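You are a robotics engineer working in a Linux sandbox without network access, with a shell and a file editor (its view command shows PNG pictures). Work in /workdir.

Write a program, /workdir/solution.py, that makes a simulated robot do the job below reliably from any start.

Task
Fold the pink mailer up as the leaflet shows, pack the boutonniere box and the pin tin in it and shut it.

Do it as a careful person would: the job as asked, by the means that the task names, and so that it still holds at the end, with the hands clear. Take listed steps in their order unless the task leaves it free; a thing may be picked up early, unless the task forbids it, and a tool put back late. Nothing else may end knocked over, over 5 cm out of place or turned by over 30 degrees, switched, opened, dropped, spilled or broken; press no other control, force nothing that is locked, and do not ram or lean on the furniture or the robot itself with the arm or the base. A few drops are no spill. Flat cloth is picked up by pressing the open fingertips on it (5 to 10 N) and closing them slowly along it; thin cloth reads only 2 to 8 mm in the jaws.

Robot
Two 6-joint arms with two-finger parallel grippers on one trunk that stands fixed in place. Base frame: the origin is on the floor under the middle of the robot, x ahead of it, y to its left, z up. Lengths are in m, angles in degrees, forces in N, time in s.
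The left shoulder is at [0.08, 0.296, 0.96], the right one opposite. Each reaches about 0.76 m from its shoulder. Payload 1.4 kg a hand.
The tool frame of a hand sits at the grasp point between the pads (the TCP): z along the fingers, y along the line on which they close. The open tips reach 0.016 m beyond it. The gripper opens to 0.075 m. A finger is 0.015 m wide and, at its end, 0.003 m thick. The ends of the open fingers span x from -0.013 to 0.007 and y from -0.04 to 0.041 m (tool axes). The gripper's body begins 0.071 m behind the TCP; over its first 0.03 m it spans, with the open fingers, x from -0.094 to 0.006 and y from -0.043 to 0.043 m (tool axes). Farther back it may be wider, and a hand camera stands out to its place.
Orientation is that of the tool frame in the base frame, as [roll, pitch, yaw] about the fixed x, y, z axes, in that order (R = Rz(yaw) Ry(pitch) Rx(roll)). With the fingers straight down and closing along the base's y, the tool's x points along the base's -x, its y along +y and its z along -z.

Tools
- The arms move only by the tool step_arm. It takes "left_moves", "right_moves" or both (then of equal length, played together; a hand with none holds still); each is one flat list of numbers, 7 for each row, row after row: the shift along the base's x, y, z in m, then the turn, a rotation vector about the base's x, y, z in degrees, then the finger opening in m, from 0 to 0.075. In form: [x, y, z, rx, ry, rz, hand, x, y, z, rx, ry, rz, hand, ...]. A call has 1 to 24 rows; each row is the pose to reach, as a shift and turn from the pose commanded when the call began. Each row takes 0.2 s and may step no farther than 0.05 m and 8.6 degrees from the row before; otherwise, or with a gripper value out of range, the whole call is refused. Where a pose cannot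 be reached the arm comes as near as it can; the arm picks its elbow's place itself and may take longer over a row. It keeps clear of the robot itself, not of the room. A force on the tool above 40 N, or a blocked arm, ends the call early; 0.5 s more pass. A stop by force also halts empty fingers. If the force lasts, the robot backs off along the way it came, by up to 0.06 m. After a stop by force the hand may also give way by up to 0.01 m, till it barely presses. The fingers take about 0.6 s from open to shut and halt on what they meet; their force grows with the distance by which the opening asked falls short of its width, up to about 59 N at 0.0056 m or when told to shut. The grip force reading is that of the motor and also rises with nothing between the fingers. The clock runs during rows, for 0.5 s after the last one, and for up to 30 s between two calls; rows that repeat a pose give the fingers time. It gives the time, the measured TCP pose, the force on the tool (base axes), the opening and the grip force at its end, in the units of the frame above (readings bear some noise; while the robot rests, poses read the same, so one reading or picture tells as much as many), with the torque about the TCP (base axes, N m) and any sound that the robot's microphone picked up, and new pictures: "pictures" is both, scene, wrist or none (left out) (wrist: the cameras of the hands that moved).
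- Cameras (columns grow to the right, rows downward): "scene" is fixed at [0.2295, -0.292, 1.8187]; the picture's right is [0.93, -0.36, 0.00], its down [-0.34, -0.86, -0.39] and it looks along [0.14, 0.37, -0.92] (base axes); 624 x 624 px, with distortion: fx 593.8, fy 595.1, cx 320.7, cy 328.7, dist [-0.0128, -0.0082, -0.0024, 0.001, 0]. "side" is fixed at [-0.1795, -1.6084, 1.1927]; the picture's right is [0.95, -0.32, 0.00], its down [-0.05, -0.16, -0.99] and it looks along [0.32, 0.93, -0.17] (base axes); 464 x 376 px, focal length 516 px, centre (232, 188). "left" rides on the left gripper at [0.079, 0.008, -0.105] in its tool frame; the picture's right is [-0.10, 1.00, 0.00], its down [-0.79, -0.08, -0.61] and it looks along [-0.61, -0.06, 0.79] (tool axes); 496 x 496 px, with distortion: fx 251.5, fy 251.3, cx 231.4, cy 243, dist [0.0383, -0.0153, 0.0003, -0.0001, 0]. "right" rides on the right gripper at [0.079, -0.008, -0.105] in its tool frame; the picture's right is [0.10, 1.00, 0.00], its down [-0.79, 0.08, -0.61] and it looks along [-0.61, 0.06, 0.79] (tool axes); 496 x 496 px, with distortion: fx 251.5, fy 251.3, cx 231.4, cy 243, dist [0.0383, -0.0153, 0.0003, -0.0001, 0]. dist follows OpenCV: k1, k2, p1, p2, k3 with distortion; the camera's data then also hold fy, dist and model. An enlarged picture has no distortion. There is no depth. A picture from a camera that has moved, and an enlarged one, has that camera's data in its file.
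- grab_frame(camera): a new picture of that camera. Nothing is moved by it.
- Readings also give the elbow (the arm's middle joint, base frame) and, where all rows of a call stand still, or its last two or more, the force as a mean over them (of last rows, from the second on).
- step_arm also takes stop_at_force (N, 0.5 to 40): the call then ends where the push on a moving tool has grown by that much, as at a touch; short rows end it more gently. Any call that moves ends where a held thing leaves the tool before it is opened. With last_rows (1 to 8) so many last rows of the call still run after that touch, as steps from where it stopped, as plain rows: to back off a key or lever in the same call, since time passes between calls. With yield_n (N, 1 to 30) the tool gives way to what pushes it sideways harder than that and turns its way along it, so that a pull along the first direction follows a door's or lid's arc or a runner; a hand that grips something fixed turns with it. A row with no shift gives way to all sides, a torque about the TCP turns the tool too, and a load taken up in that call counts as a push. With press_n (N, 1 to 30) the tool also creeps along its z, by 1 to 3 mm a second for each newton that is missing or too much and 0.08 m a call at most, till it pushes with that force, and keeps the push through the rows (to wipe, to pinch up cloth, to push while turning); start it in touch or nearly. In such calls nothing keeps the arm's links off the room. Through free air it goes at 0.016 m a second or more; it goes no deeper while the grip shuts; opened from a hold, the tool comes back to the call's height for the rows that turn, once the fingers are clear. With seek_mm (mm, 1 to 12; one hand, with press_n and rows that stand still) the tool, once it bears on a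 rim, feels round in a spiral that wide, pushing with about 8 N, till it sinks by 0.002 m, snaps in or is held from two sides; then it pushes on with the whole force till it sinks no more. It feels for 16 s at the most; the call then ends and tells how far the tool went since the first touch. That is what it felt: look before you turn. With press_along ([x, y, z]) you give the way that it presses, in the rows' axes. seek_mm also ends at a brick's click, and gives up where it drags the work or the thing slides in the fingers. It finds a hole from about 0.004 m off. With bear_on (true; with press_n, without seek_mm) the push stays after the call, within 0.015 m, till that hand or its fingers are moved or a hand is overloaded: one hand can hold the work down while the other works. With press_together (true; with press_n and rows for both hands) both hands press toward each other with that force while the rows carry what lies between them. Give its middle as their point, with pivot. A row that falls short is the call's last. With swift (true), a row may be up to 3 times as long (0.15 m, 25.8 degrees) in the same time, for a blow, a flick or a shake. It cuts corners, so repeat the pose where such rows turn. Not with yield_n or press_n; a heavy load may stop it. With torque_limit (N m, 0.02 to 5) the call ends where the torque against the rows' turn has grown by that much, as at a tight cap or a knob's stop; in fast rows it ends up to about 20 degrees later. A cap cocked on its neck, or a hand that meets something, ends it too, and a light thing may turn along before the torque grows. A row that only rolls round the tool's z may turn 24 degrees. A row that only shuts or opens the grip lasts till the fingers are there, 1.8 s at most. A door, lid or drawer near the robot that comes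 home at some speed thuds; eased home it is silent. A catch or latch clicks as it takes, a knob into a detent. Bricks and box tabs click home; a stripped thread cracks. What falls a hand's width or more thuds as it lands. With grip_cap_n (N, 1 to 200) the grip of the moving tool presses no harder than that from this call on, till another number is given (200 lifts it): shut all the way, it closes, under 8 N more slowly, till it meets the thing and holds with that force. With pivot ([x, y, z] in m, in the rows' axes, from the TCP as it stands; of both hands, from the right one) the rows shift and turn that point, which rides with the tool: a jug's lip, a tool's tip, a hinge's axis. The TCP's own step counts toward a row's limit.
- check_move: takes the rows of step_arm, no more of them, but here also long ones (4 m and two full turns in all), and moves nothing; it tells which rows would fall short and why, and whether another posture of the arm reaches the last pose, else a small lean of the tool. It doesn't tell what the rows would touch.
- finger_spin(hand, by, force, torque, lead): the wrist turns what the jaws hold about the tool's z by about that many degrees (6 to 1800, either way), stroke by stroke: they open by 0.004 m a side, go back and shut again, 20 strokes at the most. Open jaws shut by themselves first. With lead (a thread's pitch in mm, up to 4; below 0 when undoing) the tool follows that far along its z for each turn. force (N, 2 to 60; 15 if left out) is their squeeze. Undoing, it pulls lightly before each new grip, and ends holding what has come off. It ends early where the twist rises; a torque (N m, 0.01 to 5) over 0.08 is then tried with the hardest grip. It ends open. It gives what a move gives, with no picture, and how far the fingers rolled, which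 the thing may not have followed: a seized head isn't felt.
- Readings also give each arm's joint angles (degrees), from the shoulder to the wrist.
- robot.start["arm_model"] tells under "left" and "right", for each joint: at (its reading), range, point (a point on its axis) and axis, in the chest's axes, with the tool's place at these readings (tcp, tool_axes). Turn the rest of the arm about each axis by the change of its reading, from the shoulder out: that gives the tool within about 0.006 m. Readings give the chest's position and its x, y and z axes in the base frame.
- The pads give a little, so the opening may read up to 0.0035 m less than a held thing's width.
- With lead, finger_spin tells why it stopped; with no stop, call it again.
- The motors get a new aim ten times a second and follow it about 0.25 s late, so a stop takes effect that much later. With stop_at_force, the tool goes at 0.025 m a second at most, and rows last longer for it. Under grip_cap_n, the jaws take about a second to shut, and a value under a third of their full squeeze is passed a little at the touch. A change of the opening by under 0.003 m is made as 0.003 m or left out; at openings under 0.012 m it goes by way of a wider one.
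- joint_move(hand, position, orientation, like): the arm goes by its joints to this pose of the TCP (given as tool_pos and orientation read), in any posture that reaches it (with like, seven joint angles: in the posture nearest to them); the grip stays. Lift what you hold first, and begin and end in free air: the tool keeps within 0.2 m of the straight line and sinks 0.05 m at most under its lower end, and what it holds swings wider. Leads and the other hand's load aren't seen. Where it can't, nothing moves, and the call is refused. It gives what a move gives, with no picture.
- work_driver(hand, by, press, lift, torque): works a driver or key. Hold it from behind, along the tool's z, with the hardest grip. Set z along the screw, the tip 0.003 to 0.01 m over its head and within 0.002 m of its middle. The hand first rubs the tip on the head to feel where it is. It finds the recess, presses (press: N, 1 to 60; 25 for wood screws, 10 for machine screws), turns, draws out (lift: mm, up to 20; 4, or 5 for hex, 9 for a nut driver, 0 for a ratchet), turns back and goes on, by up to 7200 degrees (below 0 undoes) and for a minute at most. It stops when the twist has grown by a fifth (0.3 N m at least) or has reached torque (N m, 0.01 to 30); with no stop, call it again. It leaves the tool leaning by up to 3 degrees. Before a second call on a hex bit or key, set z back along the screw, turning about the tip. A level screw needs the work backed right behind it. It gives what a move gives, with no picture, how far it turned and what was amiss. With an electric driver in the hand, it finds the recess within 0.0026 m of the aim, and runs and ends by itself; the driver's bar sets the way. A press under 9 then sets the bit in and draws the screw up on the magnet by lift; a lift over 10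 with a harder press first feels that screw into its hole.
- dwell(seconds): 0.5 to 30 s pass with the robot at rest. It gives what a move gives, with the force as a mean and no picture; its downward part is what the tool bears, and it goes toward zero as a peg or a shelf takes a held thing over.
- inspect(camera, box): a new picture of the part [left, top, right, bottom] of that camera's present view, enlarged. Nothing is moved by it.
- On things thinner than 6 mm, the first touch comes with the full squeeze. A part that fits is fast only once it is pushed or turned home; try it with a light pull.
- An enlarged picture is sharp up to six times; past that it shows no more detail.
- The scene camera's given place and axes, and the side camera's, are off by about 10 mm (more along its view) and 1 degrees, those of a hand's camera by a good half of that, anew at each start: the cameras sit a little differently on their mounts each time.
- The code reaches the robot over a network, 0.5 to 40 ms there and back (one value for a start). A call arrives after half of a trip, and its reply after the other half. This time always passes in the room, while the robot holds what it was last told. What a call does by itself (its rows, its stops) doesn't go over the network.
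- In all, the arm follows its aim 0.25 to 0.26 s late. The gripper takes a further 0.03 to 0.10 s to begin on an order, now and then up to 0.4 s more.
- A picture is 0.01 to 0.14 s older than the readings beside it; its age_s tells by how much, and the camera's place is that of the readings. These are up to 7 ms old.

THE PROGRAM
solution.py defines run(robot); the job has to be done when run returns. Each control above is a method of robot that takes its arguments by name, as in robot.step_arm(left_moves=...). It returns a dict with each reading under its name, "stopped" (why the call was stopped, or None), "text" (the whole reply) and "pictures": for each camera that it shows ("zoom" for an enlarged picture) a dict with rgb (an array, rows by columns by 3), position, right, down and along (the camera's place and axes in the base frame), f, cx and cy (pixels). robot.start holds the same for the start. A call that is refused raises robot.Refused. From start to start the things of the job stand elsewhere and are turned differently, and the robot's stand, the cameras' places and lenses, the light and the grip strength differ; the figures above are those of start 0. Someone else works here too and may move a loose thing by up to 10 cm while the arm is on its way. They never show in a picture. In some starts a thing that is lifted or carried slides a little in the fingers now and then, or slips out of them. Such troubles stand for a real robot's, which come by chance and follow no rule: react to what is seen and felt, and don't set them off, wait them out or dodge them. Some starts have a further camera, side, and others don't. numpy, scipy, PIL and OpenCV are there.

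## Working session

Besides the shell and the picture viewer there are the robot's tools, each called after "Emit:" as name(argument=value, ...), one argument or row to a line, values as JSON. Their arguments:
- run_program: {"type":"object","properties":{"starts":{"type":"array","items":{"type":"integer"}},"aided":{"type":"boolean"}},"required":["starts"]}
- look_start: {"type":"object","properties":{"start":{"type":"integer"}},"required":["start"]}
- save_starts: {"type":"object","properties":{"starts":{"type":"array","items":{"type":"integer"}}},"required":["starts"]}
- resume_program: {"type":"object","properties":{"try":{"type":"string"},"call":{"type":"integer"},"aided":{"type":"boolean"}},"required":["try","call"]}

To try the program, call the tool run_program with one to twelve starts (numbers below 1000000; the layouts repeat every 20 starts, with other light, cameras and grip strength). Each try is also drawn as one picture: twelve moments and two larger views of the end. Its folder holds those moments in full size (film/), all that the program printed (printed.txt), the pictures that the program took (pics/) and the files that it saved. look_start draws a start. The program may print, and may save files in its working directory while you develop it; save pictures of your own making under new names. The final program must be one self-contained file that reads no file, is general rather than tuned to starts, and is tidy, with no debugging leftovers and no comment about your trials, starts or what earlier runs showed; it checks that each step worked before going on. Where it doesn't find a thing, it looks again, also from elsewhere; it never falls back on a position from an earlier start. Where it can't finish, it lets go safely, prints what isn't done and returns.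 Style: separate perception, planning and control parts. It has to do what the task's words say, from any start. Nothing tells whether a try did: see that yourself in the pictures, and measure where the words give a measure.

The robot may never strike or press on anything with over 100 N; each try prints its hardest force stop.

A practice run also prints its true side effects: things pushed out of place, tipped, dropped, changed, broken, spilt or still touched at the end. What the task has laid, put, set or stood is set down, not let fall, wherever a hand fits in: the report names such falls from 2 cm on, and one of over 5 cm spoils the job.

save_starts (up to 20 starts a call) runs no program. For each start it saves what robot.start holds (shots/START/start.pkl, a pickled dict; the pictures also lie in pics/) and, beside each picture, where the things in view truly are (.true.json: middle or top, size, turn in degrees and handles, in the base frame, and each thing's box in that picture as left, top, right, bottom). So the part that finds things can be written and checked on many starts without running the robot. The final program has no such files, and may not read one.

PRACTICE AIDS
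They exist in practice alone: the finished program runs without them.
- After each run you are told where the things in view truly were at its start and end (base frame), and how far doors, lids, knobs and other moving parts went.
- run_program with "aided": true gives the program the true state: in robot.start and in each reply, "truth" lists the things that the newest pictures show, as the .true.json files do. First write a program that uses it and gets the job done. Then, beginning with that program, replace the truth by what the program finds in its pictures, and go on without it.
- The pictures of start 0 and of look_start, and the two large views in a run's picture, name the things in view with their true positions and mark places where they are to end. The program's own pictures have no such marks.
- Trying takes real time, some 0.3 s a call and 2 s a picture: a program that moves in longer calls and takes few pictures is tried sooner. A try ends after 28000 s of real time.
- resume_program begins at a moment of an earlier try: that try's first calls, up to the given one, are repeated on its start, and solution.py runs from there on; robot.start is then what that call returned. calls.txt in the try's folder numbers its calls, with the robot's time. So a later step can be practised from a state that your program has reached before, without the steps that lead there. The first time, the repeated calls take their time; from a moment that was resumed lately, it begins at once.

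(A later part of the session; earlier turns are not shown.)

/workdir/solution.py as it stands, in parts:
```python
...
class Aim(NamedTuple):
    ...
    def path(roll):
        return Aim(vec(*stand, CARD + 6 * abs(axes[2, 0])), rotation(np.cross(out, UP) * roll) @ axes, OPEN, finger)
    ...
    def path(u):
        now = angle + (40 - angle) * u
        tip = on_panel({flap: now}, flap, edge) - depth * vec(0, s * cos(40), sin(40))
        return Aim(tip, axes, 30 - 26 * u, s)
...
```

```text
truly, at the start (base frame, m): pink mailer middle [0.244, 0.007, 0.731], turned -79.0 degrees; boutonniere box middle [0.454, -0.172, 0.742], turned -43.0 degrees; pink mailer inside top [0.247, 0.008, 0.733], turned -79.0 degrees; pin tin middle [0.478, 0.308, 0.739], turned 52.0 degrees; pink mailer left outer wall middle [0.221, 0.126, 0.731], turned to -0.0 degrees (shut 90.0, open 0.0); pink mailer left back ear middle [0.309, 0.132, 0.731], turned to 0.0 degrees (shut 90.0, open 0.0); pink mailer left wall top middle [0.214, 0.162, 0.731], turned to 0.0 degrees (shut 90.0, open 0.0); pink mailer left inner wall middle [0.207, 0.196, 0.731], turned to 0.0 degrees (shut 90.0, open 0.0); pink mailer back wall middle [0.331, 0.024, 0.731], turned to -0.0 degrees (shut 90.0, open 0.0); pink mailer left front ear middle [0.137, 0.099, 0.731], turned to -0.0 degrees (shut 90.0, open 0.0); pink mailer left lid wing middle [0.398, 0.14, 0.731], turned to 0.0 degrees (shut 90.0, open 0.0); pink mailer front wall middle [0.156, -0.009, 0.731], turned to 0.0 degrees (shut 90.0, open 0.0); pink mailer lid middle [0.417, 0.041, 0.731], turned to -0.0 degrees (shut 90.0, open 0.0); pink mailer right back ear middle [0.35, -0.084, 0.731], turned to 0.0 degrees (shut 90.0, open 0.0);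 short cream rose middle [0.286, 0.433, 0.808], turned -90.0 degrees; pink mailer right outer wall middle [0.266, -0.111, 0.731], turned to -0.0 degrees (shut 90.0, open 0.0)
truly, at the end (base frame, m): pink mailer middle [0.408, -0.017, 0.731], turned -90.0 degrees; boutonniere box middle [0.412, -0.048, 0.745], turned 4.0 degrees; pink mailer inside top [0.412, -0.017, 0.733], turned -90.0 degrees; pin tin middle [0.41, 0.013, 0.742], turned 33.0 degrees; pink mailer right wall top middle [0.408, -0.102, 0.797], turned to 81.0 degrees (shut 90.0, open 0.0); pink mailer left wall top middle [0.408, 0.068, 0.797], turned to 80.6 degrees (shut 90.0, open 0.0); pink mailer right outer wall middle [0.408, -0.106, 0.764], turned to 89.6 degrees (shut 90.0, open 0.0); pink mailer right front ear middle [0.377, -0.102, 0.763], turned to 89.5 degrees (shut 90.0, open 0.0); pink mailer left outer wall middle [0.408, 0.071, 0.764], turned to 89.6 degrees (shut 90.0, open 0.0); pink mailer right lid wing middle [0.409, -0.094, 0.771], turned to 91.3 degrees (shut 90.0, open 0.0); pink mailer right inner wall middle [0.408, -0.099, 0.766], turned to 98.3 degrees (shut 90.0, open 0.0); pink mailer left front ear middle [0.376, 0.068, 0.763], turned to 89.5 degrees (shut 90.0, open 0.0); pink mailer left lid wing middle [0.408, 0.059, 0.771], turned to 91.5 degrees (shut 90.0, open 0.0); pink mailer left inner wall middle [0.408, 0.064, 0.766], turned to 98.6 degrees (shut 90.0, open 0.0); pink mailer right back ear middle [0.439, -0.102, 0.762], turned to 89.5 degrees (shut 90.0, open 0.0); pink mailer left back ear middle [0.438, 0.068, 0.762], turned to 89.5 degrees (shut 90.0, open 0.0)
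truly, parts that move: pink mailer left outer wall turns from 90 (shut) to 0 (open) degrees: -0 at the start, -0.2 to 90.5 on the way, 89.6 at the end; pink mailer left back ear turns from 90 (shut) to 0 (open) degrees: 0 at the start, -54.1 to 158.8 on the way, 89.5 at the end; pink mailer left wall top turns from 90 (shut) to 0 (open) degrees: 0 at the start, -1.5 to 98.3 on the way, 80.6 at the end; pink mailer left inner wall turns from 90 (shut) to 0 (open) degrees: 0 at the start, 0 to 110.2 on the way, 98.6 at the end; pink mailer back wall turns from 90 (shut) to 0 (open) degrees: -0 at the start, -0.1 to 145.1 on the way, 91 at the end; pink mailer left front ear turns from 90 (shut) to 0 (open) degrees: -0 at the start, -24.8 to 152 on the way, 89.5 at the end; pink mailer left lid wing turns from 90 (shut) to 0 (open) degrees: 0 at the start, -32.6 to 153.7 on the way, 91.5 at the end; pink mailer front wall turns from 90 (shut) to 0 (open) degrees: 0 at the start, 0 to 145.4 on the way, 89.3 at the end
The mailer is folded, packed and shut.

start 78: the program ran to its end; ended at 1584 s after 1031 calls; force stops 1, the hardest at 40 N; side effects: none; picture: runs/086_start78/film.png
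truly, at the start (base frame, m): pink mailer middle [0.278, 0.032, 0.731], turned -99.0 degrees; boutonniere box middle [0.492, -0.182, 0.742], turned -115.0 degrees; pink mailer inside top [0.282, 0.031, 0.733], turned -99.0 degrees; pin tin middle [0.246, 0.363, 0.739], turned 129.0 degrees; pink mailer right outer wall middle [0.259, -0.088, 0.731], turned to -0.0 degrees (shut 90.0, open 0.0); pink mailer right back ear middle [0.347, -0.091, 0.731], turned to 0.0 degrees (shut 90.0, open 0.0); pink mailer right wall top middle [0.253, -0.123, 0.731], turned to 0.0 degrees (shut 90.0, open 0.0); pink mailer right front ear middle [0.174, -0.063, 0.731], turned to -0.0 degrees (shut 90.0, open 0.0); pink mailer back wall middle [0.366, 0.017, 0.731], turned to -0.0 degrees (shut 90.0, open 0.0); pink mailer right inner wall middle [0.247, -0.158, 0.731], turned to 0.0 degrees (shut 90.0, open 0.0); pink mailer front wall middle [0.191, 0.046, 0.731], turned to 0.0 degrees (shut 90.0, open 0.0); pink mailer left outer wall middle [0.298, 0.151, 0.731], turned to -0.0 degrees (shut 90.0, open 0.0); pink mailer left wall top middle [0.304, 0.187, 0.731], turned to 0.0 degrees (shut 90.0, open 0.0); pink mailer left inner wall middle [0.31, 0.221, 0.731], turned to 0.0 degrees (shut 90.0, open 0.0); pink mailer left front ear middle [0.21, 0.155, 0.731], turned to -0.0 degrees (shut 90.0, open 0.0); pink mailer right lid wing middle [0.436, -0.097, 0.731], turned to 0.0 degrees (shut 90.0, open 0.0)
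truly, at the end (base frame, m): pink mailer middle [0.431, -0.003, 0.731], turned -90.0 degrees; boutonniere box middle [0.571, -0.235, 0.742], turned -179.0 degrees; pink mailer inside top [0.435, -0.003, 0.733], turned -90.0 degrees; pin tin middle [0.549, 0.32, 0.739], turned 90.0 degrees; pink mailer right inner wall middle [0.432, -0.169, 0.801], turned to 2.1 degrees (shut 90.0, open 0.0); pink mailer right wall top middle [0.431, -0.143, 0.777], turned to 0.3 degrees (shut 90.0, open 0.0); pink mailer left inner wall middle [0.43, 0.187, 0.743], turned to 21.2 degrees (shut 90.0, open 0.0); pink mailer left wall top middle [0.43, 0.154, 0.732], turned to -0.7 degrees (shut 90.0, open 0.0); pink mailer right outer wall middle [0.431, -0.116, 0.753], turned to 41.0 degrees (shut 90.0, open 0.0); pink mailer left front ear middle [0.397, 0.081, 0.764], turned to 91.4 degrees (shut 90.0, open 0.0); pink mailer right front ear middle [0.398, -0.088, 0.764], turned to 90.2 degrees (shut 90.0, open 0.0); pink mailer left outer wall middle [0.43, 0.118, 0.732], turned to 0.1 degrees (shut 90.0, open 0.0); pink mailer right back ear middle [0.492, -0.086, 0.771], turned to 92.3 degrees (shut 90.0, open 0.0); pink mailer left back ear middle [0.491, 0.082, 0.771], turned to 90.3 degrees (shut 90.0, open 0.0); pink mailer right lid wing middle [0.566, -0.103, 0.822], turned to 5.7 degrees (shut 90.0, open 0.0); pink mailer left lid wing middle [0.559, 0.097, 0.827], turned to 23.5 degrees (shut 90.0, open 0.0)
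truly, parts that move: pink mailer right outer wall turns from 90 (shut) to 0 (open) degrees: -0 at the start, -0.2 to 88.4 on the way, 41 at the end; pink mailer right back ear turns from 90 (shut) to 0 (open) degrees: 0 at the start, -19.9 to 156.6 on the way, 92.3 at the end; pink mailer right wall top turns from 90 (shut) to 0 (open) degrees: 0 at the start, -5.5 to 8.7 on the way, 0.3 at the end; pink mailer right front ear turns from 90 (shut) to 0 (open) degrees: -0 at the start, -25.1 to 153 on the way, 90.2 at the end; pink mailer back wall turns from 90 (shut) to 0 (open) degrees: -0 at the start, -0.1 to 141.7 on the way, 44.4 at the end; pink mailer right inner wall turns from 90 (shut) to 0 (open) degrees: 0 at the start, -8.8 to 50.6 on the way, 2.1 at the end; pink mailer front wall turns from 90 (shut) to 0 (open) degrees: 0 at the start, 0 to 145.5 on the way, 87.1 at the end; pink mailer left outer wall turns from 90 (shut) to 0 (open) degrees: -0 at the start, -0.4 to 3.3 on the way, 0.1 at the end
Stopped: the back wall leans out. Not done: fold in the other ears and roll the first side wall; roll the second side wall; pack the boutonniere box; pack the pin tin; fold in the lid's wings; tuck in and shut the lid

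start 80: the program ran to its end; ended at 1615 s after 1144 calls; force stops 0; side effects: none; picture: runs/086_start80/film.png
truly, at the start (base frame, m): pink mailer middle [0.404, 0.148, 0.731], turned -116.0 degrees; boutonniere box middle [0.572, -0.164, 0.742], turned -158.0 degrees; pink mailer inside top [0.407, 0.146, 0.733], turned -116.0 degrees; pin tin middle [0.299, 0.377, 0.739], turned 121.0 degrees; pink mailer left front ear middle [0.373, 0.285, 0.731], turned to -0.0 degrees (shut 90.0, open 0.0); pink mailer front wall middle [0.324, 0.186, 0.731], turned to 0.0 degrees (shut 90.0, open 0.0); short cream rose middle [0.296, 0.483, 0.808], turned -90.0 degrees; short cream rose middle [0.386, 0.483, 0.808], turned -90.0 degrees; pink mailer left outer wall middle [0.456, 0.256, 0.731], turned to -0.0 degrees (shut 90.0, open 0.0); pink mailer left wall top middle [0.472, 0.289, 0.731], turned to 0.0 degrees (shut 90.0, open 0.0); pink mailer right front ear middle [0.277, 0.087, 0.731], turned to -0.0 degrees (shut 90.0, open 0.0); pink mailer left inner wall middle [0.487, 0.32, 0.731], turned to 0.0 degrees (shut 90.0, open 0.0); short red rose middle [0.296, 0.559, 0.808], turned -90.0 degrees; pink mailer right outer wall middle [0.351, 0.039, 0.731], turned to -0.0 degrees (shut 90.0, open 0.0); pink mailer left back ear middle [0.53, 0.208, 0.731], turned to 0.0 degrees (shut 90.0, open 0.0); short red rose middle [0.386, 0.559, 0.808], turned -90.0 degrees
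truly, at the end (base frame, m): pink mailer middle [0.408, -0.02, 0.731], turned -90.0 degrees; boutonniere box middle [0.409, -0.05, 0.745], turned -179.0 degrees; pink mailer inside top [0.412, -0.02, 0.733], turned -90.0 degrees; pin tin middle [0.407, 0.008, 0.742], turned 42.0 degrees; pink mailer right wall top middle [0.407, -0.105, 0.797], turned to 80.8 degrees (shut 90.0, open 0.0); pink mailer left wall top middle [0.408, 0.065, 0.797], turned to 80.9 degrees (shut 90.0, open 0.0); pink mailer right outer wall middle [0.407, -0.109, 0.764], turned to 89.6 degrees (shut 90.0, open 0.0); pink mailer right front ear middle [0.376, -0.105, 0.763], turned to 89.6 degrees (shut 90.0, open 0.0); pink mailer left outer wall middle [0.408, 0.068, 0.764], turned to 89.6 degrees (shut 90.0, open 0.0); pink mailer right inner wall middle [0.407, -0.102, 0.766], turned to 98.5 degrees (shut 90.0, open 0.0); pink mailer right lid wing middle [0.409, -0.097, 0.77], turned to 90.4 degrees (shut 90.0, open 0.0); pink mailer left front ear middle [0.376, 0.065, 0.763], turned to 89.5 degrees (shut 90.0, open 0.0); pink mailer left inner wall middle [0.408, 0.061, 0.766], turned to 98.4 degrees (shut 90.0, open 0.0); pink mailer left lid wing middle [0.409, 0.056, 0.77], turned to 90.8 degrees (shut 90.0, open 0.0); pink mailer right back ear middle [0.438, -0.105, 0.762], turned to 89.6 degrees (shut 90.0, open 0.0); pink mailer left back ear middle [0.439, 0.065, 0.762], turned to 89.5 degrees (shut 90.0, open 0.0)
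truly, parts that move: pink mailer left front ear turns from 90 (shut) to 0 (open) degrees: -0 at the start, -12.2 to 152.7 on the way, 89.5 at the end; pink mailer front wall turns from 90 (shut) to 0 (open) degrees: 0 at the start, 0 to 140.8 on the way, 89.4 at the end; pink mailer left outer wall turns from 90 (shut) to 0 (open) degrees: -0 at the start, -0.1 to 90.5 on the way, 89.6 at the end; pink mailer left wall top turns from 90 (shut) to 0 (open) degrees: 0 at the start, -4.9 to 99 on the way, 80.9 at the end; pink mailer right front ear turns from 90 (shut) to 0 (open) degrees: -0 at the start, -12.2 to 153.2 on the way, 89.6 at the end; pink mailer left inner wall turns from 90 (shut) to 0 (open) degrees: 0 at the start, 0 to 110.3 on the way, 98.4 at the end; pink mailer right outer wall turns from 90 (shut) to 0 (open) degrees: -0 at the start, -0.1 to 91.5 on the way, 89.6 at the end; pink mailer left back ear turns from 90 (shut) to 0 (open) degrees: 0 at the start, -45.1 to 156.1 on the way, 89.5 at the end
The mailer is folded, packed and shut.

start 86: the program ran to its end; ended at 1655 s after 1154 calls; force stops 0; side effects: none; picture: runs/086_start86/film.png
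truly, at the start (base frame, m): pink mailer middle [0.438, 0.139, 0.731], turned -57.0 degrees; boutonniere box middle [0.515, -0.135, 0.742], turned -9.0 degrees; pink mailer inside top [0.441, 0.141, 0.733], turned -57.0 degrees; pin tin middle [0.477, 0.454, 0.739], turned 141.0 degrees; short cream rose middle [0.296, 0.483, 0.808], turned -90.0 degrees; short red rose middle [0.296, 0.559, 0.808], turned -90.0 degrees; short cream rose middle [0.386, 0.483, 0.808], turned -90.0 degrees; short red rose middle [0.386, 0.559, 0.808], turned -90.0 degrees; rose rack middle [0.34, 0.522, 0.755], turned -90.0 degrees; tube cap middle [0.34, 0.682, 0.736], turned -90.0 degrees; pink mailer left inner wall middle [0.332, 0.299, 0.731], turned to 0.0 degrees (shut 90.0, open 0.0); tube cap middle [0.34, 0.742, 0.736], turned -90.0 degrees; pink mailer left wall top middle [0.352, 0.27, 0.731], turned to 0.0 degrees (shut 90.0, open 0.0); pink mailer left outer wall middle [0.371, 0.24, 0.731], turned to -0.0 degrees (shut 90.0, open 0.0); pink mailer left back ear middle [0.451, 0.279, 0.731], turned to 0.0 degrees (shut 90.0, open 0.0); pink mailer left front ear middle [0.304, 0.183, 0.731], turned to -0.0 degrees (shut 90.0, open 0.0)
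truly, at the end (base frame, m): pink mailer middle [0.4, -0.023, 0.732], turned -90.0 degrees; boutonniere box middle [0.402, -0.053, 0.745], turned 1.0 degrees; pink mailer inside top [0.404, -0.023, 0.733], turned -90.0 degrees; pin tin middle [0.401, 0.006, 0.742], turned 102.0 degrees; pink mailer right wall top middle [0.4, -0.108, 0.796], turned to 95.0 degrees (shut 90.0, open 0.0); pink mailer left wall top middle [0.4, 0.062, 0.797], turned to 81.0 degrees (shut 90.0, open 0.0); pink mailer right outer wall middle [0.4, -0.111, 0.764], turned to 89.6 degrees (shut 90.0, open 0.0); pink mailer right front ear middle [0.368, -0.108, 0.763], turned to 89.5 degrees (shut 90.0, open 0.0); pink mailer right lid wing middle [0.401, -0.1, 0.77], turned to 90.9 degrees (shut 90.0, open 0.0); pink mailer right inner wall middle [0.4, -0.105, 0.764], turned to 85.3 degrees (shut 90.0, open 0.0); pink mailer left outer wall middle [0.4, 0.066, 0.764], turned to 89.6 degrees (shut 90.0, open 0.0); pink mailer right back ear middle [0.43, -0.108, 0.762], turned to 89.5 degrees (shut 90.0, open 0.0); pink mailer left front ear middle [0.368, 0.062, 0.763], turned to 89.5 degrees (shut 90.0, open 0.0); pink mailer left inner wall middle [0.4, 0.058, 0.766], turned to 98.3 degrees (shut 90.0, open 0.0); pink mailer left lid wing middle [0.401, 0.053, 0.77], turned to 91.9 degrees (shut 90.0, open 0.0); pink mailer left back ear middle [0.431, 0.062, 0.762], turned to 89.5 degrees (shut 90.0, open 0.0)
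truly, parts that move: pink mailer left inner wall turns from 90 (shut) to 0 (open) degrees: 0 at the start, 0 to 110.3 on the way, 98.3 at the end; pink mailer left wall top turns from 90 (shut) to 0 (open) degrees: 0 at the start, -0.9 to 98.3 on the way, 81 at the end; pink mailer left outer wall turns from 90 (shut) to 0 (open) degrees: -0 at the start, -0.2 to 90.5 on the way, 89.6 at the end; pink mailer left back ear turns from 90 (shut) to 0 (open) degrees: 0 at the start, -54.7 to 156.6 on the way, 89.5 at the end; pink mailer left front ear turns from 90 (shut) to 0 (open) degrees: -0 at the start, -11.1 to 150.8 on the way, 89.5 at the end; pink mailer front wall turns from 90 (shut) to 0 (open) degrees: 0 at the start, 0 to 140.3 on the way, 89.4 at the end; pink mailer back wall turns from 90 (shut) to 0 (open) degrees: -0 at the start, -0.1 to 145.3 on the way, 91 at the end; pink mailer right front ear turns from 90 (shut) to 0 (open) degrees: -0 at the start, -11.1 to 153.4 on the way, 89.5 at the end
The mailer is folded, packed and shut.
```

```bash
cd /workdir; ls runs/086_start62 | head; ls runs/086_start62/pics | wc -l; sed -n '1,3p' runs/086_start62/calls.txt | cut -c1-300; for s in 62 78 64 77 72; do echo "-- $s"; grep -n -i "stop\|force\|block" runs/086_start$s/calls.txt | grep -v "left the tool" | cut -c1-220 | head; done; sed -n '/def loosen_walls/,/def wings/p' src/e_job.py
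```

```text
calls.txt
film
film.png
pics
printed.txt
solution.py
362
1 3.3 s step_arm
2 3.3 s grab_frame
3 3.6 s inspect
-- 62
-- 78
-- 64
-- 77
-- 72
    def loosen_walls(self):
        self.bring_out(LID_PLACE, 11, 5)
        for flap in ("lI", "rI", "F"):
            self.prise(flap)

    def back_wall(self):
        """Card springs back, so each wall is folded far past square and held there a while."""
        hand, s = self.first, SIDE[self.first]
        if self.angle("B") < 85:
            self.bring_out(LID_PLACE, 30, 8)
            hold = Aim(vec(0, -146 * s, CARD), jaws_across(OTHER[hand], 15, 36))
            with self.holding(OTHER[hand], hold, (0, 0, -24)):
                self.bend("the back wall does not stay up", hand, lambda: self.swing_lid(151, 25, 86),
                          "B", (88, 40, 104), 85, 78, L=(0, -40, 12), lBE=(-14, -26, 2), rBE=(-14, -26, 2))

    def front_wall(self):
        hand, arms, s = self.first, self.arms, SIDE[self.first]

        def act():
            start = self.angle("F")
            path = front_path(hand, start)
            self.approach(hand, path(start).plus(-18, 0, 25))
            arms.settle(hand, path(start).plus(-18, 0, 1))
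            arms.move(hand, [path(start).plus(-2, 0, 0)], step=5)
            lead = arms.follow(hand, path, [*np.arange(start, 60, 6), *np.linspace(max(65, start), 148, 10)])
            arms.wait(20)
            arms.ease_back(hand, path, range(140, 60, -10), lead)
            arms.move(hand, [path(65).plus(-20, 0, 40)], step=10)
            self.withdraw(hand)

        if self.angle("F") < 74:
            self.bring_out(self.planner.home[0], 12, 4)
            hold = Aim(vec(24, -60 * s, CARD), jaws_along(OTHER[hand], 40, 16))
            with self.holding(OTHER[hand], hold, (0, 0, -26), 60):
                self.bend("the front wall does not stay up", hand, act, "F", (81, 0, 100), 74, 66,
                          lFE=(-18, -36, 6), rFE=(-18, -36, 6))

    @contextmanager
    def front_gripped(self, hand):
        """Hold the front wall by its faces, from above."""
        arms = self.arms
        aim = Aim(on_panel(self.belief.angles, "F", [-97, 30 * SIDE[hand], CARD / 2]), jaws_along(hand, 35), 30)
        self.approach(hand, aim.plus(0, 0, 50))
        arms.settle(hand, aim)
        if not 1 < arms.jaws(hand, 0, 45) < 7:
            raise Blocked("the front wall was missed")
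        arms.resync(hand)
        yield aim._replace(jaws=0)
        arms.jaws(hand, 30)
        arms.move(hand, [arms.here(hand).plus(0, 0, 60)], step=15)
        self.withdraw(hand)

    def recentre(self, offset=WORLD, shift=18, turn=6):
        """Slide the mailer by its front wall to its usual pose, or one beside that, if it is so far off."""
        goal = self.planner.farthest(self.belief.pose, self.planner.home + offset, self.belief.angles)
        for _ in range(2):
            if self.lies_at(goal, shift, turn):
                break
            hand, front = LEFT if self.belief.pose[1] > goal[1] + 40 else RIGHT, self.angle("F")
            with self.front_gripped(hand) as aim:
                way = glide(self.belief.pose, goal, 4)
                self.arms.play({hand: [self.arms.row_for(hand, aim.plus(0, 0, 2), pose) for pose in way]}, 10, 3)
                self.belief.expect_pose(goal, 8, 4)
            self.look(*SIDE, **{} if "F" in self.eyes.fixed else {"F": (front + 3, front - 10, 100)})

    # ---- Ears and side walls

    def base_held(self, hand):
        return self.holding(hand, Aim(vec(-7, 42 * SIDE[hand], CARD), jaws_across(hand, 29, 10)), (0, 0, -22), 100)

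    def ear(self, hand, wall):
        arms, s, ear = self.arms, SIDE[hand], hand[0] + wall + "E"

        def act():
            path, start = ear_path(hand, wall, self.belief.angles), self.angle(ear)
            entry = path(start).plus(12 if wall == "B" else -14, 0, 0)
            self.approach(hand, entry.plus(-10, 45 * s, 0) if wall == "B" else entry.plus(0, 0, 30))
            arms.move(hand, [entry], step=10)
            lead = arms.follow(hand, path, [start, *np.linspace(start + 10, 157, 13)])
            arms.wait(10)
            arms.ease_back(hand, path, range(147, 70, -10), lead)
            arms.move(hand, [path(72).back(20).plus(0, 0, 60)], step=12)
            self.withdraw(hand)

        now = self.angle(wall)
        self.bend("an ear does not stay in", hand, act, ear, (92, -30, 120), 72, 55, **{wall: (now - 3, now - 18, 96)})

    def first_ears(self):
        self.recentre()
        if min(self.angle(self.first[0] + ear) for ear in ("FE", "BE")) < 72:
            with self.base_held(OTHER[self.first]):
                for wall in "FB":
                    self.ear(self.first, wall)

    def flatten_wing(self, hand):
        arms, wing = self.arms, hand[0] + "W"

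        def act():
            path = unwing_path(hand, self.belief.angles)
            self.approach(hand, path(0).plus(-15, 0, 0).back(30))
            arms.move(hand, [path(0).plus(-15, 0, 0)])
            lead = arms.follow(hand, path, np.linspace(0, 1, 6), most=22)
            arms.wait(5)
            arms.ease_back(hand, path, (0.8, 0.6, 0.4, 0.2), lead)
            arms.move(hand, [path(0.2).back(60)], step=10)
            self.withdraw(hand)

        def check():
            giving = "L" if "B" in self.eyes.fixed else "B"
            self.look(hand, **{giving: self.about(giving, 12), wing: (-4, -24, 34)})

        self.achieve("a wing stands in the side wall's way", hand, act, check,
                     lambda: self.angle(wing) < 4, lambda: self.angle(wing) < 10)

    def square_walls(self, hand):
        """A side wall closes only between upright walls. The back wall must stop just short of
        square, or the wing above it catches the side wall as it swings by."""
        arms, s, goal, bows = self.arms, SIDE[hand], 88.5, [5.0]

        def set_back():
            wall, lid = self.angle("B"), self.angle("L")
            start = tuck_hook(hand, wall, lid)
            if wall < goal:
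                end = tuck_hook(hand, goal, lid + bows[-1])
            else:
                end = tuck_hook(hand, goal - 1, lid - 1).plus(50 - CARD, 0, 0)
            arms.move(hand, [tuck_hook(hand, 90, 0)._replace(tip=vec(0, 200 * s, 280))])
            arms.over(hand, start.plus(16, 0, 0), 280)
            arms.settle(hand, start.plus(8, 0, 0))
            arms.move(hand, [end], step=5)
            arms.settle(hand, end)
            arms.wait(2)
            clear = tuck_hook(hand, goal, lid).plus(20, 0, 0)
            arms.move(hand, [clear], step=4)
            arms.move(hand, [clear.plus(0, 0, 45)], step=10)
            arms.move(hand, [clear._replace(tip=vec(-30, 200 * s, 260))])
            self.withdraw(hand)

        def check_back():
            self.look(hand, B=(goal, 66, 102))
            bows.append(np.clip(bows[-1] + 2 * (goal - self.angle("B")), 0, 16))

        def push_front():
            def at(a):
                axes = jaws_along(hand, 28, 28)
                return Aim(on_panel({"F": a}, "F", [-108, 60 * s, 0]) + standoff(axes, outside({"F": a}, "F")), axes)

            entry = at(self.angle("F")).plus(-12, 0, 0)
            self.approach(hand, entry)
            arms.move(hand, [at(90).plus(10, -4 * s, 4)], step=4)
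            arms.wait(3)
            arms.move(hand, [entry], step=3)
            self.withdraw(hand)

        self.achieve("the back wall leans out", hand, set_back, check_back,
                     lambda: 86.5 < self.angle("B") < 91, lambda: self.angle("B") > 82, tries=4)
        self.bend("the front wall leans out", hand, push_front, "F", (88, 66, 104), 84.5, 80)

    def side_wall(self, hand):
        """Three passes: stand the outer wall up, crease its top, roll the inner wall into its slots."""
        arms, s = self.arms, SIDE[hand]
        outer, top, inner = (hand[0] + k for k in "OTI")

        def folds():
            return [self.angle(k) for k in (outer, top, inner)]

        def stand_up():
            path = wall_path(hand, raise_stages(self.angle(inner)))
            self.approach(hand, path(0).plus(0, 18 * s, 22))
            arms.settle(hand, path(0).plus(0, 18 * s, 2))
            arms.move(hand, [path(0).plus(0, 0, 1)], step=5)
            lead = arms.follow(hand, path, [1, 1.5, *np.arange(2, 5.1, 0.5)], most=12)
            arms.wait(3)
            arms.ease_back(hand, path, (4.5, 4, 3.5, 3, 2.6), lead)
            arms.move(hand, [path(2.6).plus(0, 25 * s, 10)] * 2)

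        def crease():
            self.square_walls(hand)
            path = wall_path(hand, crease_stages(*folds()))
            self.near(hand, path(0).plus(0, 20 * s, 0))
            arms.settle(hand, path(0))
            lead = arms.follow(hand, path, np.arange(1, 6.1, 0.5), most=20)
            ridge = path(7).plus(*lead * [1, 1, 0])
            arms.move(hand, [ridge.pushing((0, 0, -force)) for force in (8, 14, 20, 26)], step=6)
            arms.wait(8)
            arms.move(hand, [ridge.pushing((0, 0, -force)) for force in (20, 14, 8)], step=6)
            arms.ease_back(hand, path, np.arange(7.5, 12.1, 0.5), lead * 0.6)
            arms.move(hand, [path(12).plus(0, 20 * s, 20)] * 2)

        def roll():
            self.square_walls(hand)
            path = wall_path(hand, roll_stages(*folds()))
            self.near(hand, path(0).back(35))
            arms.settle(hand, path(0))
            arms.follow(hand, path, np.arange(1, 10.1, 0.5), most=12)
            astride = Aim(vec(-12, 84.8 * s, path(10).tip[2]), path(10).axes, 18)
            self.latch(hand, astride)
            astride = arms.here(hand).opened(min(OPEN, max(26, arms.width(hand) + 8)))
            arms.jaws(hand, astride.width)
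            arms.resync(hand)
            arms.move(hand, [astride, astride.plus(0, 0, 70)], step=15)
            self.withdraw(hand)

        def check_roll():
            clicked = "click" in arms.heard
            if not clicked:
                self.belief.expect(top, 45, 8)
                self.look(hand, **{outer: (52, 20, 94), inner: (65, 0, 134)})
            if clicked or self.angle(outer) > 83:
                self.belief.expect(top, 80, 3)
                self.belief.loosen(L=2)
                self.look(hand, **{outer: (90, 80, 94), inner: (99, 85 if clicked else 60, 110)})

        def latched():
            return self.angle(outer) > 83 and self.angle(top) + self.angle(inner) > 166

        def check_crease():
            self.belief.expect(top, 40, 5)
            self.look(hand, **{outer: (42, 10, 70), inner: (30, -30, 60)})
            self.belief.loosen(**{top: 20, inner: 20})
            self.look(hand, shift=0)

        self.flatten_wing(hand)
        self.belief.loosen(**{top: 2})
        self.bend("a side wall does not stand up", hand, stand_up, outer, (46, 0, 70), 30, 22,
                  **{inner: (self.angle(inner) + 7, 0, 50)})
        self.achieve("the top of a side wall is not creased", hand, crease, check_crease,
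                     lambda: self.angle(top) > 36, lambda: self.angle(top) + self.angle(inner) > 52, tries=2)
        self.achieve("a side wall's tabs do not hold", hand, roll, check_roll, latched)
        self.belief.expect("L", self.angle("L") + self.angle("B") - 89.5, 1.5)
        self.eyes.fixed.discard("L")
        square = {outer: 90, "F": 90, "B": 89.5, hand[0] + "FE": 90, hand[0] + "BE": 90}
        for hinge, angle in (square | {top: 80, inner: 99}).items():
            self.belief.expect(hinge, angle, 0.7)
            self.eyes.fixed.add(hinge)

    def near(self, hand, aim):
        """Go to an aim beside the mailer: straight if the hand is there already, else from above."""
        if norm(self.arms.tip(hand) - aim.tip) > 110:
            self.approach(hand, aim)
        self.arms.move(hand, [aim], step=15)
        self.arms.resync(hand)

    def latch(self, hand, astride):
        """Pinch the two walls together, then draw the inner one down till its tabs click."""
        arms = self.arms
        arms.heard = ""
        for _ in range(4):
            arms.move(hand, [astride], step=6)
            if arms.jaws(hand, 2, 9) > 32:
                break
            if arms.width(hand) > 10.8:
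                if arms.jaws(hand, 2, 35) > 10.8:
                    arms.jaws(hand, 2, 55)
                arms.jaws(hand, 15)
                arms.jaws(hand, 2, 9)
            pinch = arms.here(hand)
            arms.resync(hand)
            for force in (6, 12, 18, 24, 30):
                done = "click" in arms.heard
                arms.move(hand, [pinch.pushing((0, 0, -force))], step=4)
                if done:
                    break
            arms.move(hand, [pinch], step=5)
            arms.jaws(hand, 18)
            if "click" in arms.heard:
                break

    def top_held(self, hand):
        """Pressing on a side wall's top also seats its tabs."""
        return self.holding(hand, Aim(vec(-5, 87 * SIDE[hand], 68), jaws_across(hand, 5, 28)), (0, 0, -29), 35)

    def first_side(self):
        hand = OTHER[self.first]
        self.recentre()
        if hand[0] + "O" not in self.eyes.fixed:
            with self.base_held(self.first):
                for wall in "FB":
                    self.ear(hand, wall)
                self.side_wall(hand)

    def second_side(self):
        self.recentre()
        if self.first[0] + "O" not in self.eyes.fixed:
            with self.base_held(OTHER[self.first]):
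                self.side_wall(self.first)

    # ---- The lid

    def wings(self):
```

View /workdir/runs/086_start62/film.png

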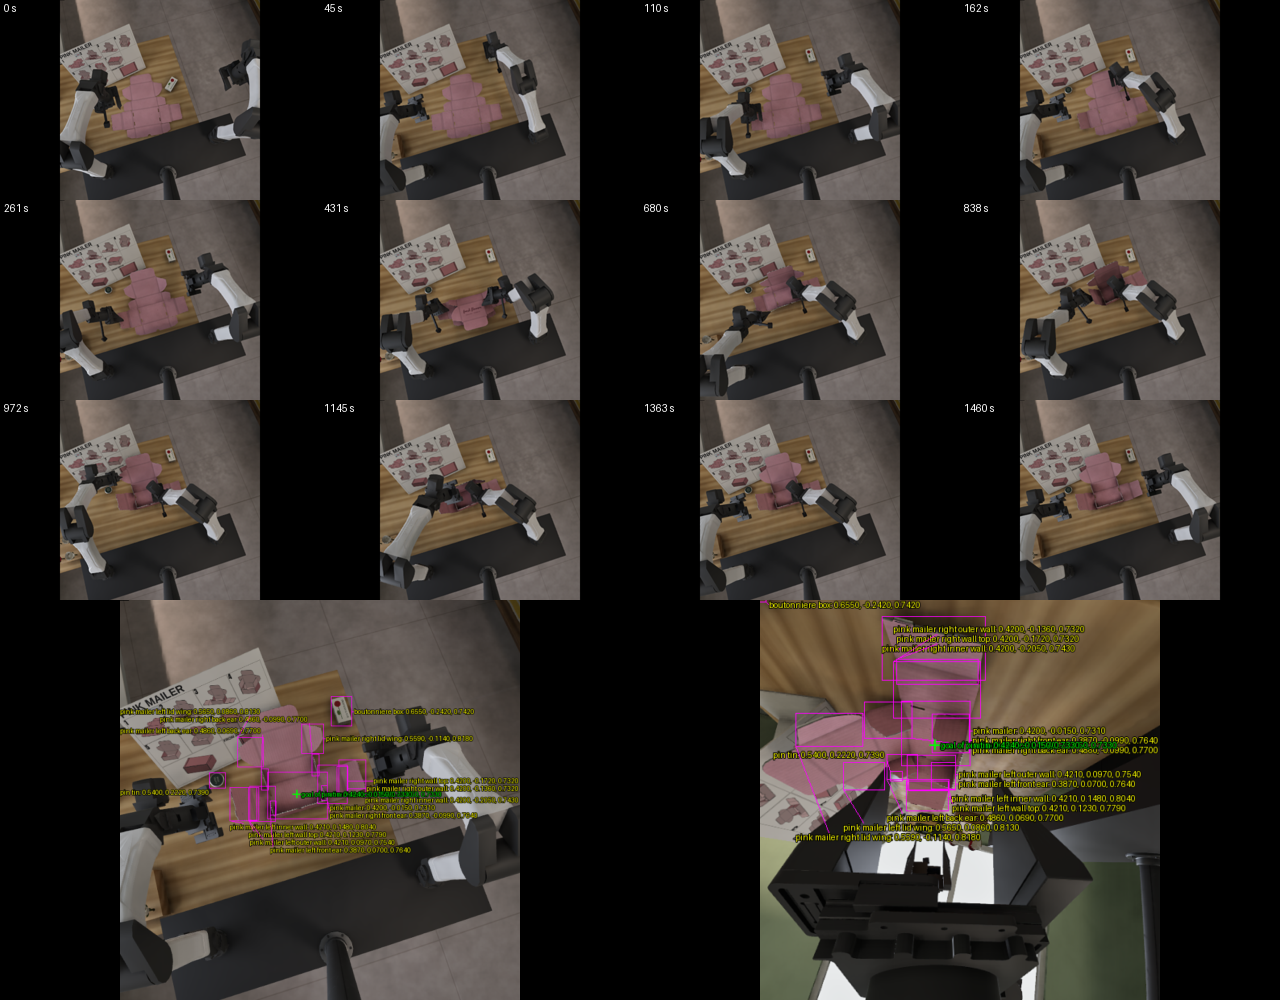

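```bash
cd /workdir; cat > dv7.py <<'E'
import sys
sys.path.insert(0,'/workdir')
import dev
def run(robot):
    dev.run(robot,upto=7)
E
cp dv7.py solution.py; ls runs/086_start62/pics | grep png | tail -75 | tr '\n' ' '
```

```text
617_zoom.png 618_zoom.png 619_scene.png 622_right.png 633_zoom.png 634_zoom.png 635_zoom.png 638_right.png 652_zoom.png 664_zoom.png 665_zoom.png 668_zoom.png 680_zoom.png 681_zoom.png 684_left.png 697_zoom.png 698_zoom.png 716_zoom.png 717_zoom.png 734_zoom.png 735_zoom.png 736_scene.png 738_zoom.png 739_zoom.png 740_zoom.png 741_zoom.png 748_zoom.png 749_zoom.png 750_zoom.png 753_right.png 764_zoom.png 765_zoom.png 766_zoom.png 769_right.png 782_zoom.png 794_zoom.png 795_zoom.png 811_zoom.png 812_zoom.png 829_zoom.png 830_zoom.png 831_scene.png 833_zoom.png 834_zoom.png 835_zoom.png 836_zoom.png 853_zoom.png 854_zoom.png 870_zoom.png 871_zoom.png 872_scene.png 879_zoom.png 880_zoom.png 881_zoom.png 884_right.png 895_zoom.png 896_zoom.png 897_zoom.png 900_right.png 914_zoom.png 927_zoom.png 928_zoom.png 929_scene.png 932_left.png 944_zoom.png 945_zoom.png 948_left.png 960_zoom.png 961_zoom.png 977_zoom.png 978_zoom.png 979_scene.png 995_zoom.png 996_zoom.png 997_scene.png 
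```

Emit:
run_program(
  starts=[62,78,72],
  aided=true,
)

```text
start 62: the program ran to its end; ended at 1152 s after 793 calls; force stops 0; side effects: none; picture: runs/087_start62/film.png
truly, at the start (base frame, m): pink mailer middle [0.298, 0.032, 0.731], turned -97.0 degrees; boutonniere box middle [0.458, -0.185, 0.742], turned -48.0 degrees; pink mailer inside top [0.302, 0.031, 0.733], turned -97.0 degrees; pin tin middle [0.448, 0.316, 0.739], turned 1.0 degrees; pink mailer left wall top middle [0.318, 0.188, 0.731], turned to 0.0 degrees (shut 90.0, open 0.0); pink mailer left outer wall middle [0.313, 0.152, 0.731], turned to -0.0 degrees (shut 90.0, open 0.0); pink mailer left inner wall middle [0.322, 0.223, 0.731], turned to 0.0 degrees (shut 90.0, open 0.0); pink mailer left back ear middle [0.399, 0.13, 0.731], turned to 0.0 degrees (shut 90.0, open 0.0); pink mailer left front ear middle [0.225, 0.152, 0.731], turned to -0.0 degrees (shut 90.0, open 0.0); pink mailer left lid wing middle [0.486, 0.11, 0.731], turned to 0.0 degrees (shut 90.0, open 0.0); pink mailer back wall middle [0.387, 0.021, 0.731], turned to -0.0 degrees (shut 90.0, open 0.0); pink mailer front wall middle [0.21, 0.043, 0.731], turned to 0.0 degrees (shut 90.0, open 0.0); pink mailer lid middle [0.473, 0.01, 0.731], turned to -0.0 degrees (shut 90.0, open 0.0); short cream rose middle [0.286, 0.483, 0.808], turned -90.0 degrees; pink mailer right back ear middle [0.372, -0.088, 0.731], turned to 0.0 degrees (shut 90.0, open 0.0); pink mailer tuck flap middle [0.556, 0.0, 0.731], turned to -0.0 degrees (shut 90.0, open 0.0)
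truly, at the end (base frame, m): pink mailer middle [0.434, -0.016, 0.731], turned -86.0 degrees; boutonniere box middle [0.657, -0.241, 0.742], turned -2.0 degrees; pink mailer inside top [0.438, -0.016, 0.733], turned -86.0 degrees; pin tin middle [0.543, 0.222, 0.739], turned 1.0 degrees; pink mailer left lid wing middle [0.486, 0.089, 0.852], turned to -1.4 degrees (shut 90.0, open 0.0); pink mailer right inner wall middle [0.447, -0.206, 0.742], turned to 20.3 degrees (shut 90.0, open 0.0); pink mailer right lid wing middle [0.487, -0.111, 0.851], turned to 27.8 degrees (shut 90.0, open 0.0); pink mailer left wall top middle [0.428, 0.069, 0.797], turned to 80.3 degrees (shut 90.0, open 0.0); pink mailer right wall top middle [0.445, -0.173, 0.732], turned to -0.5 degrees (shut 90.0, open 0.0); pink mailer right front ear middle [0.408, -0.103, 0.764], turned to 89.8 degrees (shut 90.0, open 0.0); pink mailer left front ear middle [0.396, 0.066, 0.764], turned to 89.5 degrees (shut 90.0, open 0.0); pink mailer left outer wall middle [0.428, 0.072, 0.764], turned to 89.6 degrees (shut 90.0, open 0.0); pink mailer left inner wall middle [0.429, 0.065, 0.766], turned to 98.9 degrees (shut 90.0, open 0.0); pink mailer right outer wall middle [0.442, -0.137, 0.732], turned to 0.1 degrees (shut 90.0, open 0.0); pink mailer left back ear middle [0.461, 0.071, 0.764], turned to 89.5 degrees (shut 90.0, open 0.0); pink mailer right back ear middle [0.472, -0.098, 0.764], turned to 92.0 degrees (shut 90.0, open 0.0)
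truly, parts that move: pink mailer left wall top turns from 90 (shut) to 0 (open) degrees: 0 at the start, -1.4 to 98.7 on the way, 80.3 at the end; pink mailer left outer wall turns from 90 (shut) to 0 (open) degrees: -0 at the start, -0.1 to 91.2 on the way, 89.6 at the end; pink mailer left inner wall turns from 90 (shut) to 0 (open) degrees: 0 at the start, -0.1 to 110.2 on the way, 98.9 at the end; pink mailer left back ear turns from 90 (shut) to 0 (open) degrees: 0 at the start, -48.1 to 156.8 on the way, 89.5 at the end; pink mailer left front ear turns from 90 (shut) to 0 (open) degrees: -0 at the start, -21.1 to 152.9 on the way, 89.5 at the end; pink mailer left lid wing turns from 90 (shut) to 0 (open) degrees: 0 at the start, -3 to 0.1 on the way, -1.4 at the end; pink mailer back wall turns from 90 (shut) to 0 (open) degrees: -0 at the start, -0.1 to 145.5 on the way, 88 at the end; pink mailer front wall turns from 90 (shut) to 0 (open) degrees: 0 at the start, 0 to 144 on the way, 87.9 at the end
ok [436.7 -10.6   4.7] d[1.4 4.6 0.7] F=90(88) B=90(88) L=2 lFE=90 lBE=90 lO=90 lT=80(50?!) lI=99 rFE=91 rBE=93 rI=19 rW=29

start 78: the program ran to its end; ended at 1018 s after 669 calls; force stops 0; side effects: none; picture: runs/087_start78/film.png
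truly, at the start (base frame, m): pink mailer middle [0.278, 0.032, 0.731], turned -99.0 degrees; boutonniere box middle [0.492, -0.182, 0.742], turned -115.0 degrees; pink mailer inside top [0.282, 0.031, 0.733], turned -99.0 degrees; pin tin middle [0.246, 0.363, 0.739], turned 129.0 degrees; pink mailer right outer wall middle [0.259, -0.088, 0.731], turned to -0.0 degrees (shut 90.0, open 0.0); pink mailer right back ear middle [0.347, -0.091, 0.731], turned to 0.0 degrees (shut 90.0, open 0.0); pink mailer right wall top middle [0.253, -0.123, 0.731], turned to 0.0 degrees (shut 90.0, open 0.0); pink mailer right front ear middle [0.174, -0.063, 0.731], turned to -0.0 degrees (shut 90.0, open 0.0); pink mailer back wall middle [0.366, 0.017, 0.731], turned to -0.0 degrees (shut 90.0, open 0.0); pink mailer right inner wall middle [0.247, -0.158, 0.731], turned to 0.0 degrees (shut 90.0, open 0.0); pink mailer front wall middle [0.191, 0.046, 0.731], turned to 0.0 degrees (shut 90.0, open 0.0); pink mailer left outer wall middle [0.298, 0.151, 0.731], turned to -0.0 degrees (shut 90.0, open 0.0); pink mailer left wall top middle [0.304, 0.187, 0.731], turned to 0.0 degrees (shut 90.0, open 0.0); pink mailer left inner wall middle [0.31, 0.221, 0.731], turned to 0.0 degrees (shut 90.0, open 0.0); pink mailer left front ear middle [0.21, 0.155, 0.731], turned to -0.0 degrees (shut 90.0, open 0.0); pink mailer right lid wing middle [0.436, -0.097, 0.731], turned to 0.0 degrees (shut 90.0, open 0.0)
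truly, at the end (base frame, m): pink mailer middle [0.442, -0.001, 0.731], turned -92.0 degrees; boutonniere box middle [0.57, -0.236, 0.742], turned -179.0 degrees; pink mailer inside top [0.446, -0.001, 0.733], turned -92.0 degrees; pin tin middle [0.548, 0.32, 0.739], turned 89.0 degrees; pink mailer right lid wing middle [0.495, -0.104, 0.852], turned to 0.3 degrees (shut 90.0, open 0.0); pink mailer left inner wall middle [0.449, 0.189, 0.743], turned to 21.3 degrees (shut 90.0, open 0.0); pink mailer left lid wing middle [0.491, 0.095, 0.851], turned to 27.6 degrees (shut 90.0, open 0.0); pink mailer right wall top middle [0.439, -0.086, 0.797], turned to 80.4 degrees (shut 90.0, open 0.0); pink mailer left wall top middle [0.447, 0.156, 0.732], turned to -0.7 degrees (shut 90.0, open 0.0); pink mailer left front ear middle [0.412, 0.084, 0.764], turned to 91.5 degrees (shut 90.0, open 0.0); pink mailer right front ear middle [0.406, -0.085, 0.764], turned to 89.5 degrees (shut 90.0, open 0.0); pink mailer right outer wall middle [0.439, -0.09, 0.764], turned to 89.6 degrees (shut 90.0, open 0.0); pink mailer right inner wall middle [0.439, -0.083, 0.766], turned to 98.9 degrees (shut 90.0, open 0.0); pink mailer left outer wall middle [0.446, 0.12, 0.732], turned to 0.1 degrees (shut 90.0, open 0.0); pink mailer right back ear middle [0.471, -0.087, 0.764], turned to 89.5 degrees (shut 90.0, open 0.0); pink mailer left back ear middle [0.477, 0.081, 0.764], turned to 92.9 degrees (shut 90.0, open 0.0)
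truly, parts that move: pink mailer right outer wall turns from 90 (shut) to 0 (open) degrees: -0 at the start, -0.2 to 91 on the way, 89.6 at the end; pink mailer right back ear turns from 90 (shut) to 0 (open) degrees: 0 at the start, -47.1 to 157 on the way, 89.5 at the end; pink mailer right wall top turns from 90 (shut) to 0 (open) degrees: 0 at the start, -1 to 98.8 on the way, 80.4 at the end; pink mailer right front ear turns from 90 (shut) to 0 (open) degrees: -0 at the start, -21.6 to 154.4 on the way, 89.5 at the end; pink mailer back wall turns from 90 (shut) to 0 (open) degrees: -0 at the start, -0.1 to 145.4 on the way, 88 at the end; pink mailer right inner wall turns from 90 (shut) to 0 (open) degrees: 0 at the start, -0.2 to 110.4 on the way, 98.9 at the end; pink mailer front wall turns from 90 (shut) to 0 (open) degrees: 0 at the start, 0 to 144.2 on the way, 87.9 at the end; pink mailer left outer wall turns from 90 (shut) to 0 (open) degrees: -0 at the start, -0.1 to 2 on the way, 0.1 at the end
ok [437.3 -11.1  -3.4] d[-4.7 -9.6 -1.1] F=90(88) B=90(88) L=3 lFE=92 lBE=95(93) lI=20 lW=29 rFE=90 rBE=90 rO=90 rT=80(52?!) rI=99

start 72: the program ran to its end; ended at 121 s after 62 calls; force stops 0; side effects: none; picture: runs/087_start72/film.png
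truly, at the start (base frame, m): pink mailer middle [0.422, 0.149, 0.731], turned -115.0 degrees; boutonniere box middle [0.515, -0.144, 0.742], turned 11.0 degrees; pink mailer inside top [0.426, 0.147, 0.733], turned -115.0 degrees; pin tin middle [0.456, 0.414, 0.739], turned 99.0 degrees; short cream rose middle [0.346, 0.483, 0.808], turned -90.0 degrees; pink mailer front wall middle [0.342, 0.186, 0.731], turned to 0.0 degrees (shut 90.0, open 0.0); pink mailer left front ear middle [0.389, 0.286, 0.731], turned to -0.0 degrees (shut 90.0, open 0.0); short cream rose middle [0.436, 0.483, 0.808], turned -90.0 degrees; pink mailer right front ear middle [0.296, 0.086, 0.731], turned to -0.0 degrees (shut 90.0, open 0.0); pink mailer left outer wall middle [0.473, 0.259, 0.731], turned to -0.0 degrees (shut 90.0, open 0.0); pink mailer left wall top middle [0.488, 0.292, 0.731], turned to 0.0 degrees (shut 90.0, open 0.0); short red rose middle [0.346, 0.559, 0.808], turned -90.0 degrees; pink mailer left inner wall middle [0.503, 0.323, 0.731], turned to 0.0 degrees (shut 90.0, open 0.0); pink mailer right outer wall middle [0.371, 0.039, 0.731], turned to -0.0 degrees (shut 90.0, open 0.0); short red rose middle [0.436, 0.559, 0.808], turned -90.0 degrees; pink mailer back wall middle [0.503, 0.112, 0.731], turned to -0.0 degrees (shut 90.0, open 0.0)
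truly, at the end (base frame, m): pink mailer middle [0.422, 0.149, 0.731], turned -115.0 degrees; boutonniere box middle [0.662, -0.235, 0.742], turned 1.0 degrees; pink mailer inside top [0.426, 0.147, 0.733], turned -115.0 degrees; pin tin middle [0.456, 0.414, 0.739], turned 99.0 degrees; pink mailer front wall middle [0.342, 0.186, 0.731], turned to 0.0 degrees (shut 90.0, open 0.0); pink mailer left front ear middle [0.389, 0.286, 0.731], turned to -0.0 degrees (shut 90.0, open 0.0); pink mailer left outer wall middle [0.473, 0.259, 0.731], turned to -0.0 degrees (shut 90.0, open 0.0); pink mailer left wall top middle [0.488, 0.292, 0.731], turned to 0.0 degrees (shut 90.0, open 0.0); pink mailer left inner wall middle [0.503, 0.323, 0.731], turned to 0.0 degrees (shut 90.0, open 0.0); pink mailer right front ear middle [0.296, 0.086, 0.731], turned to -0.0 degrees (shut 90.0, open 0.0); pink mailer back wall middle [0.503, 0.112, 0.731], turned to -0.0 degrees (shut 90.0, open 0.0); pink mailer left back ear middle [0.548, 0.212, 0.731], turned to 0.0 degrees (shut 90.0, open 0.0); pink mailer right outer wall middle [0.371, 0.039, 0.731], turned to -0.0 degrees (shut 90.0, open 0.0); short cream rose middle [0.346, 0.483, 0.808], turned -90.0 degrees; short cream rose middle [0.436, 0.483, 0.808], turned -90.0 degrees; pink mailer right inner wall middle [0.341, -0.025, 0.731], turned to 0.0 degrees (shut 90.0, open 0.0)
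truly, parts that move: pink mailer front wall turns from 90 (shut) to 0 (open) degrees: 0 at the start, 0 to 0 on the way, 0 at the end; pink mailer left front ear turns from 90 (shut) to 0 (open) degrees: -0 at the start, -0 to -0 on the way, -0 at the end; pink mailer right front ear turns from 90 (shut) to 0 (open) degrees: -0 at the start, -0 to -0 on the way, -0 at the end; pink mailer left outer wall turns from 90 (shut) to 0 (open) degrees: -0 at the start, -0 to -0 on the way, -0 at the end; pink mailer left wall top turns from 90 (shut) to 0 (open) degrees: 0 at the start, 0 to 0 on the way, 0 at the end; pink mailer left inner wall turns from 90 (shut) to 0 (open) degrees: 0 at the start, 0 to 0 on the way, 0 at the end; pink mailer right outer wall turns from 90 (shut) to 0 (open) degrees: -0 at the start, -0 to -0 on the way, -0 at the end; pink mailer back wall turns from 90 (shut) to 0 (open) degrees: -0 at the start, -0 to -0 on the way, -0 at the end
UNFINISHED slide the mailer before the robot the pin tin is out of reach
```

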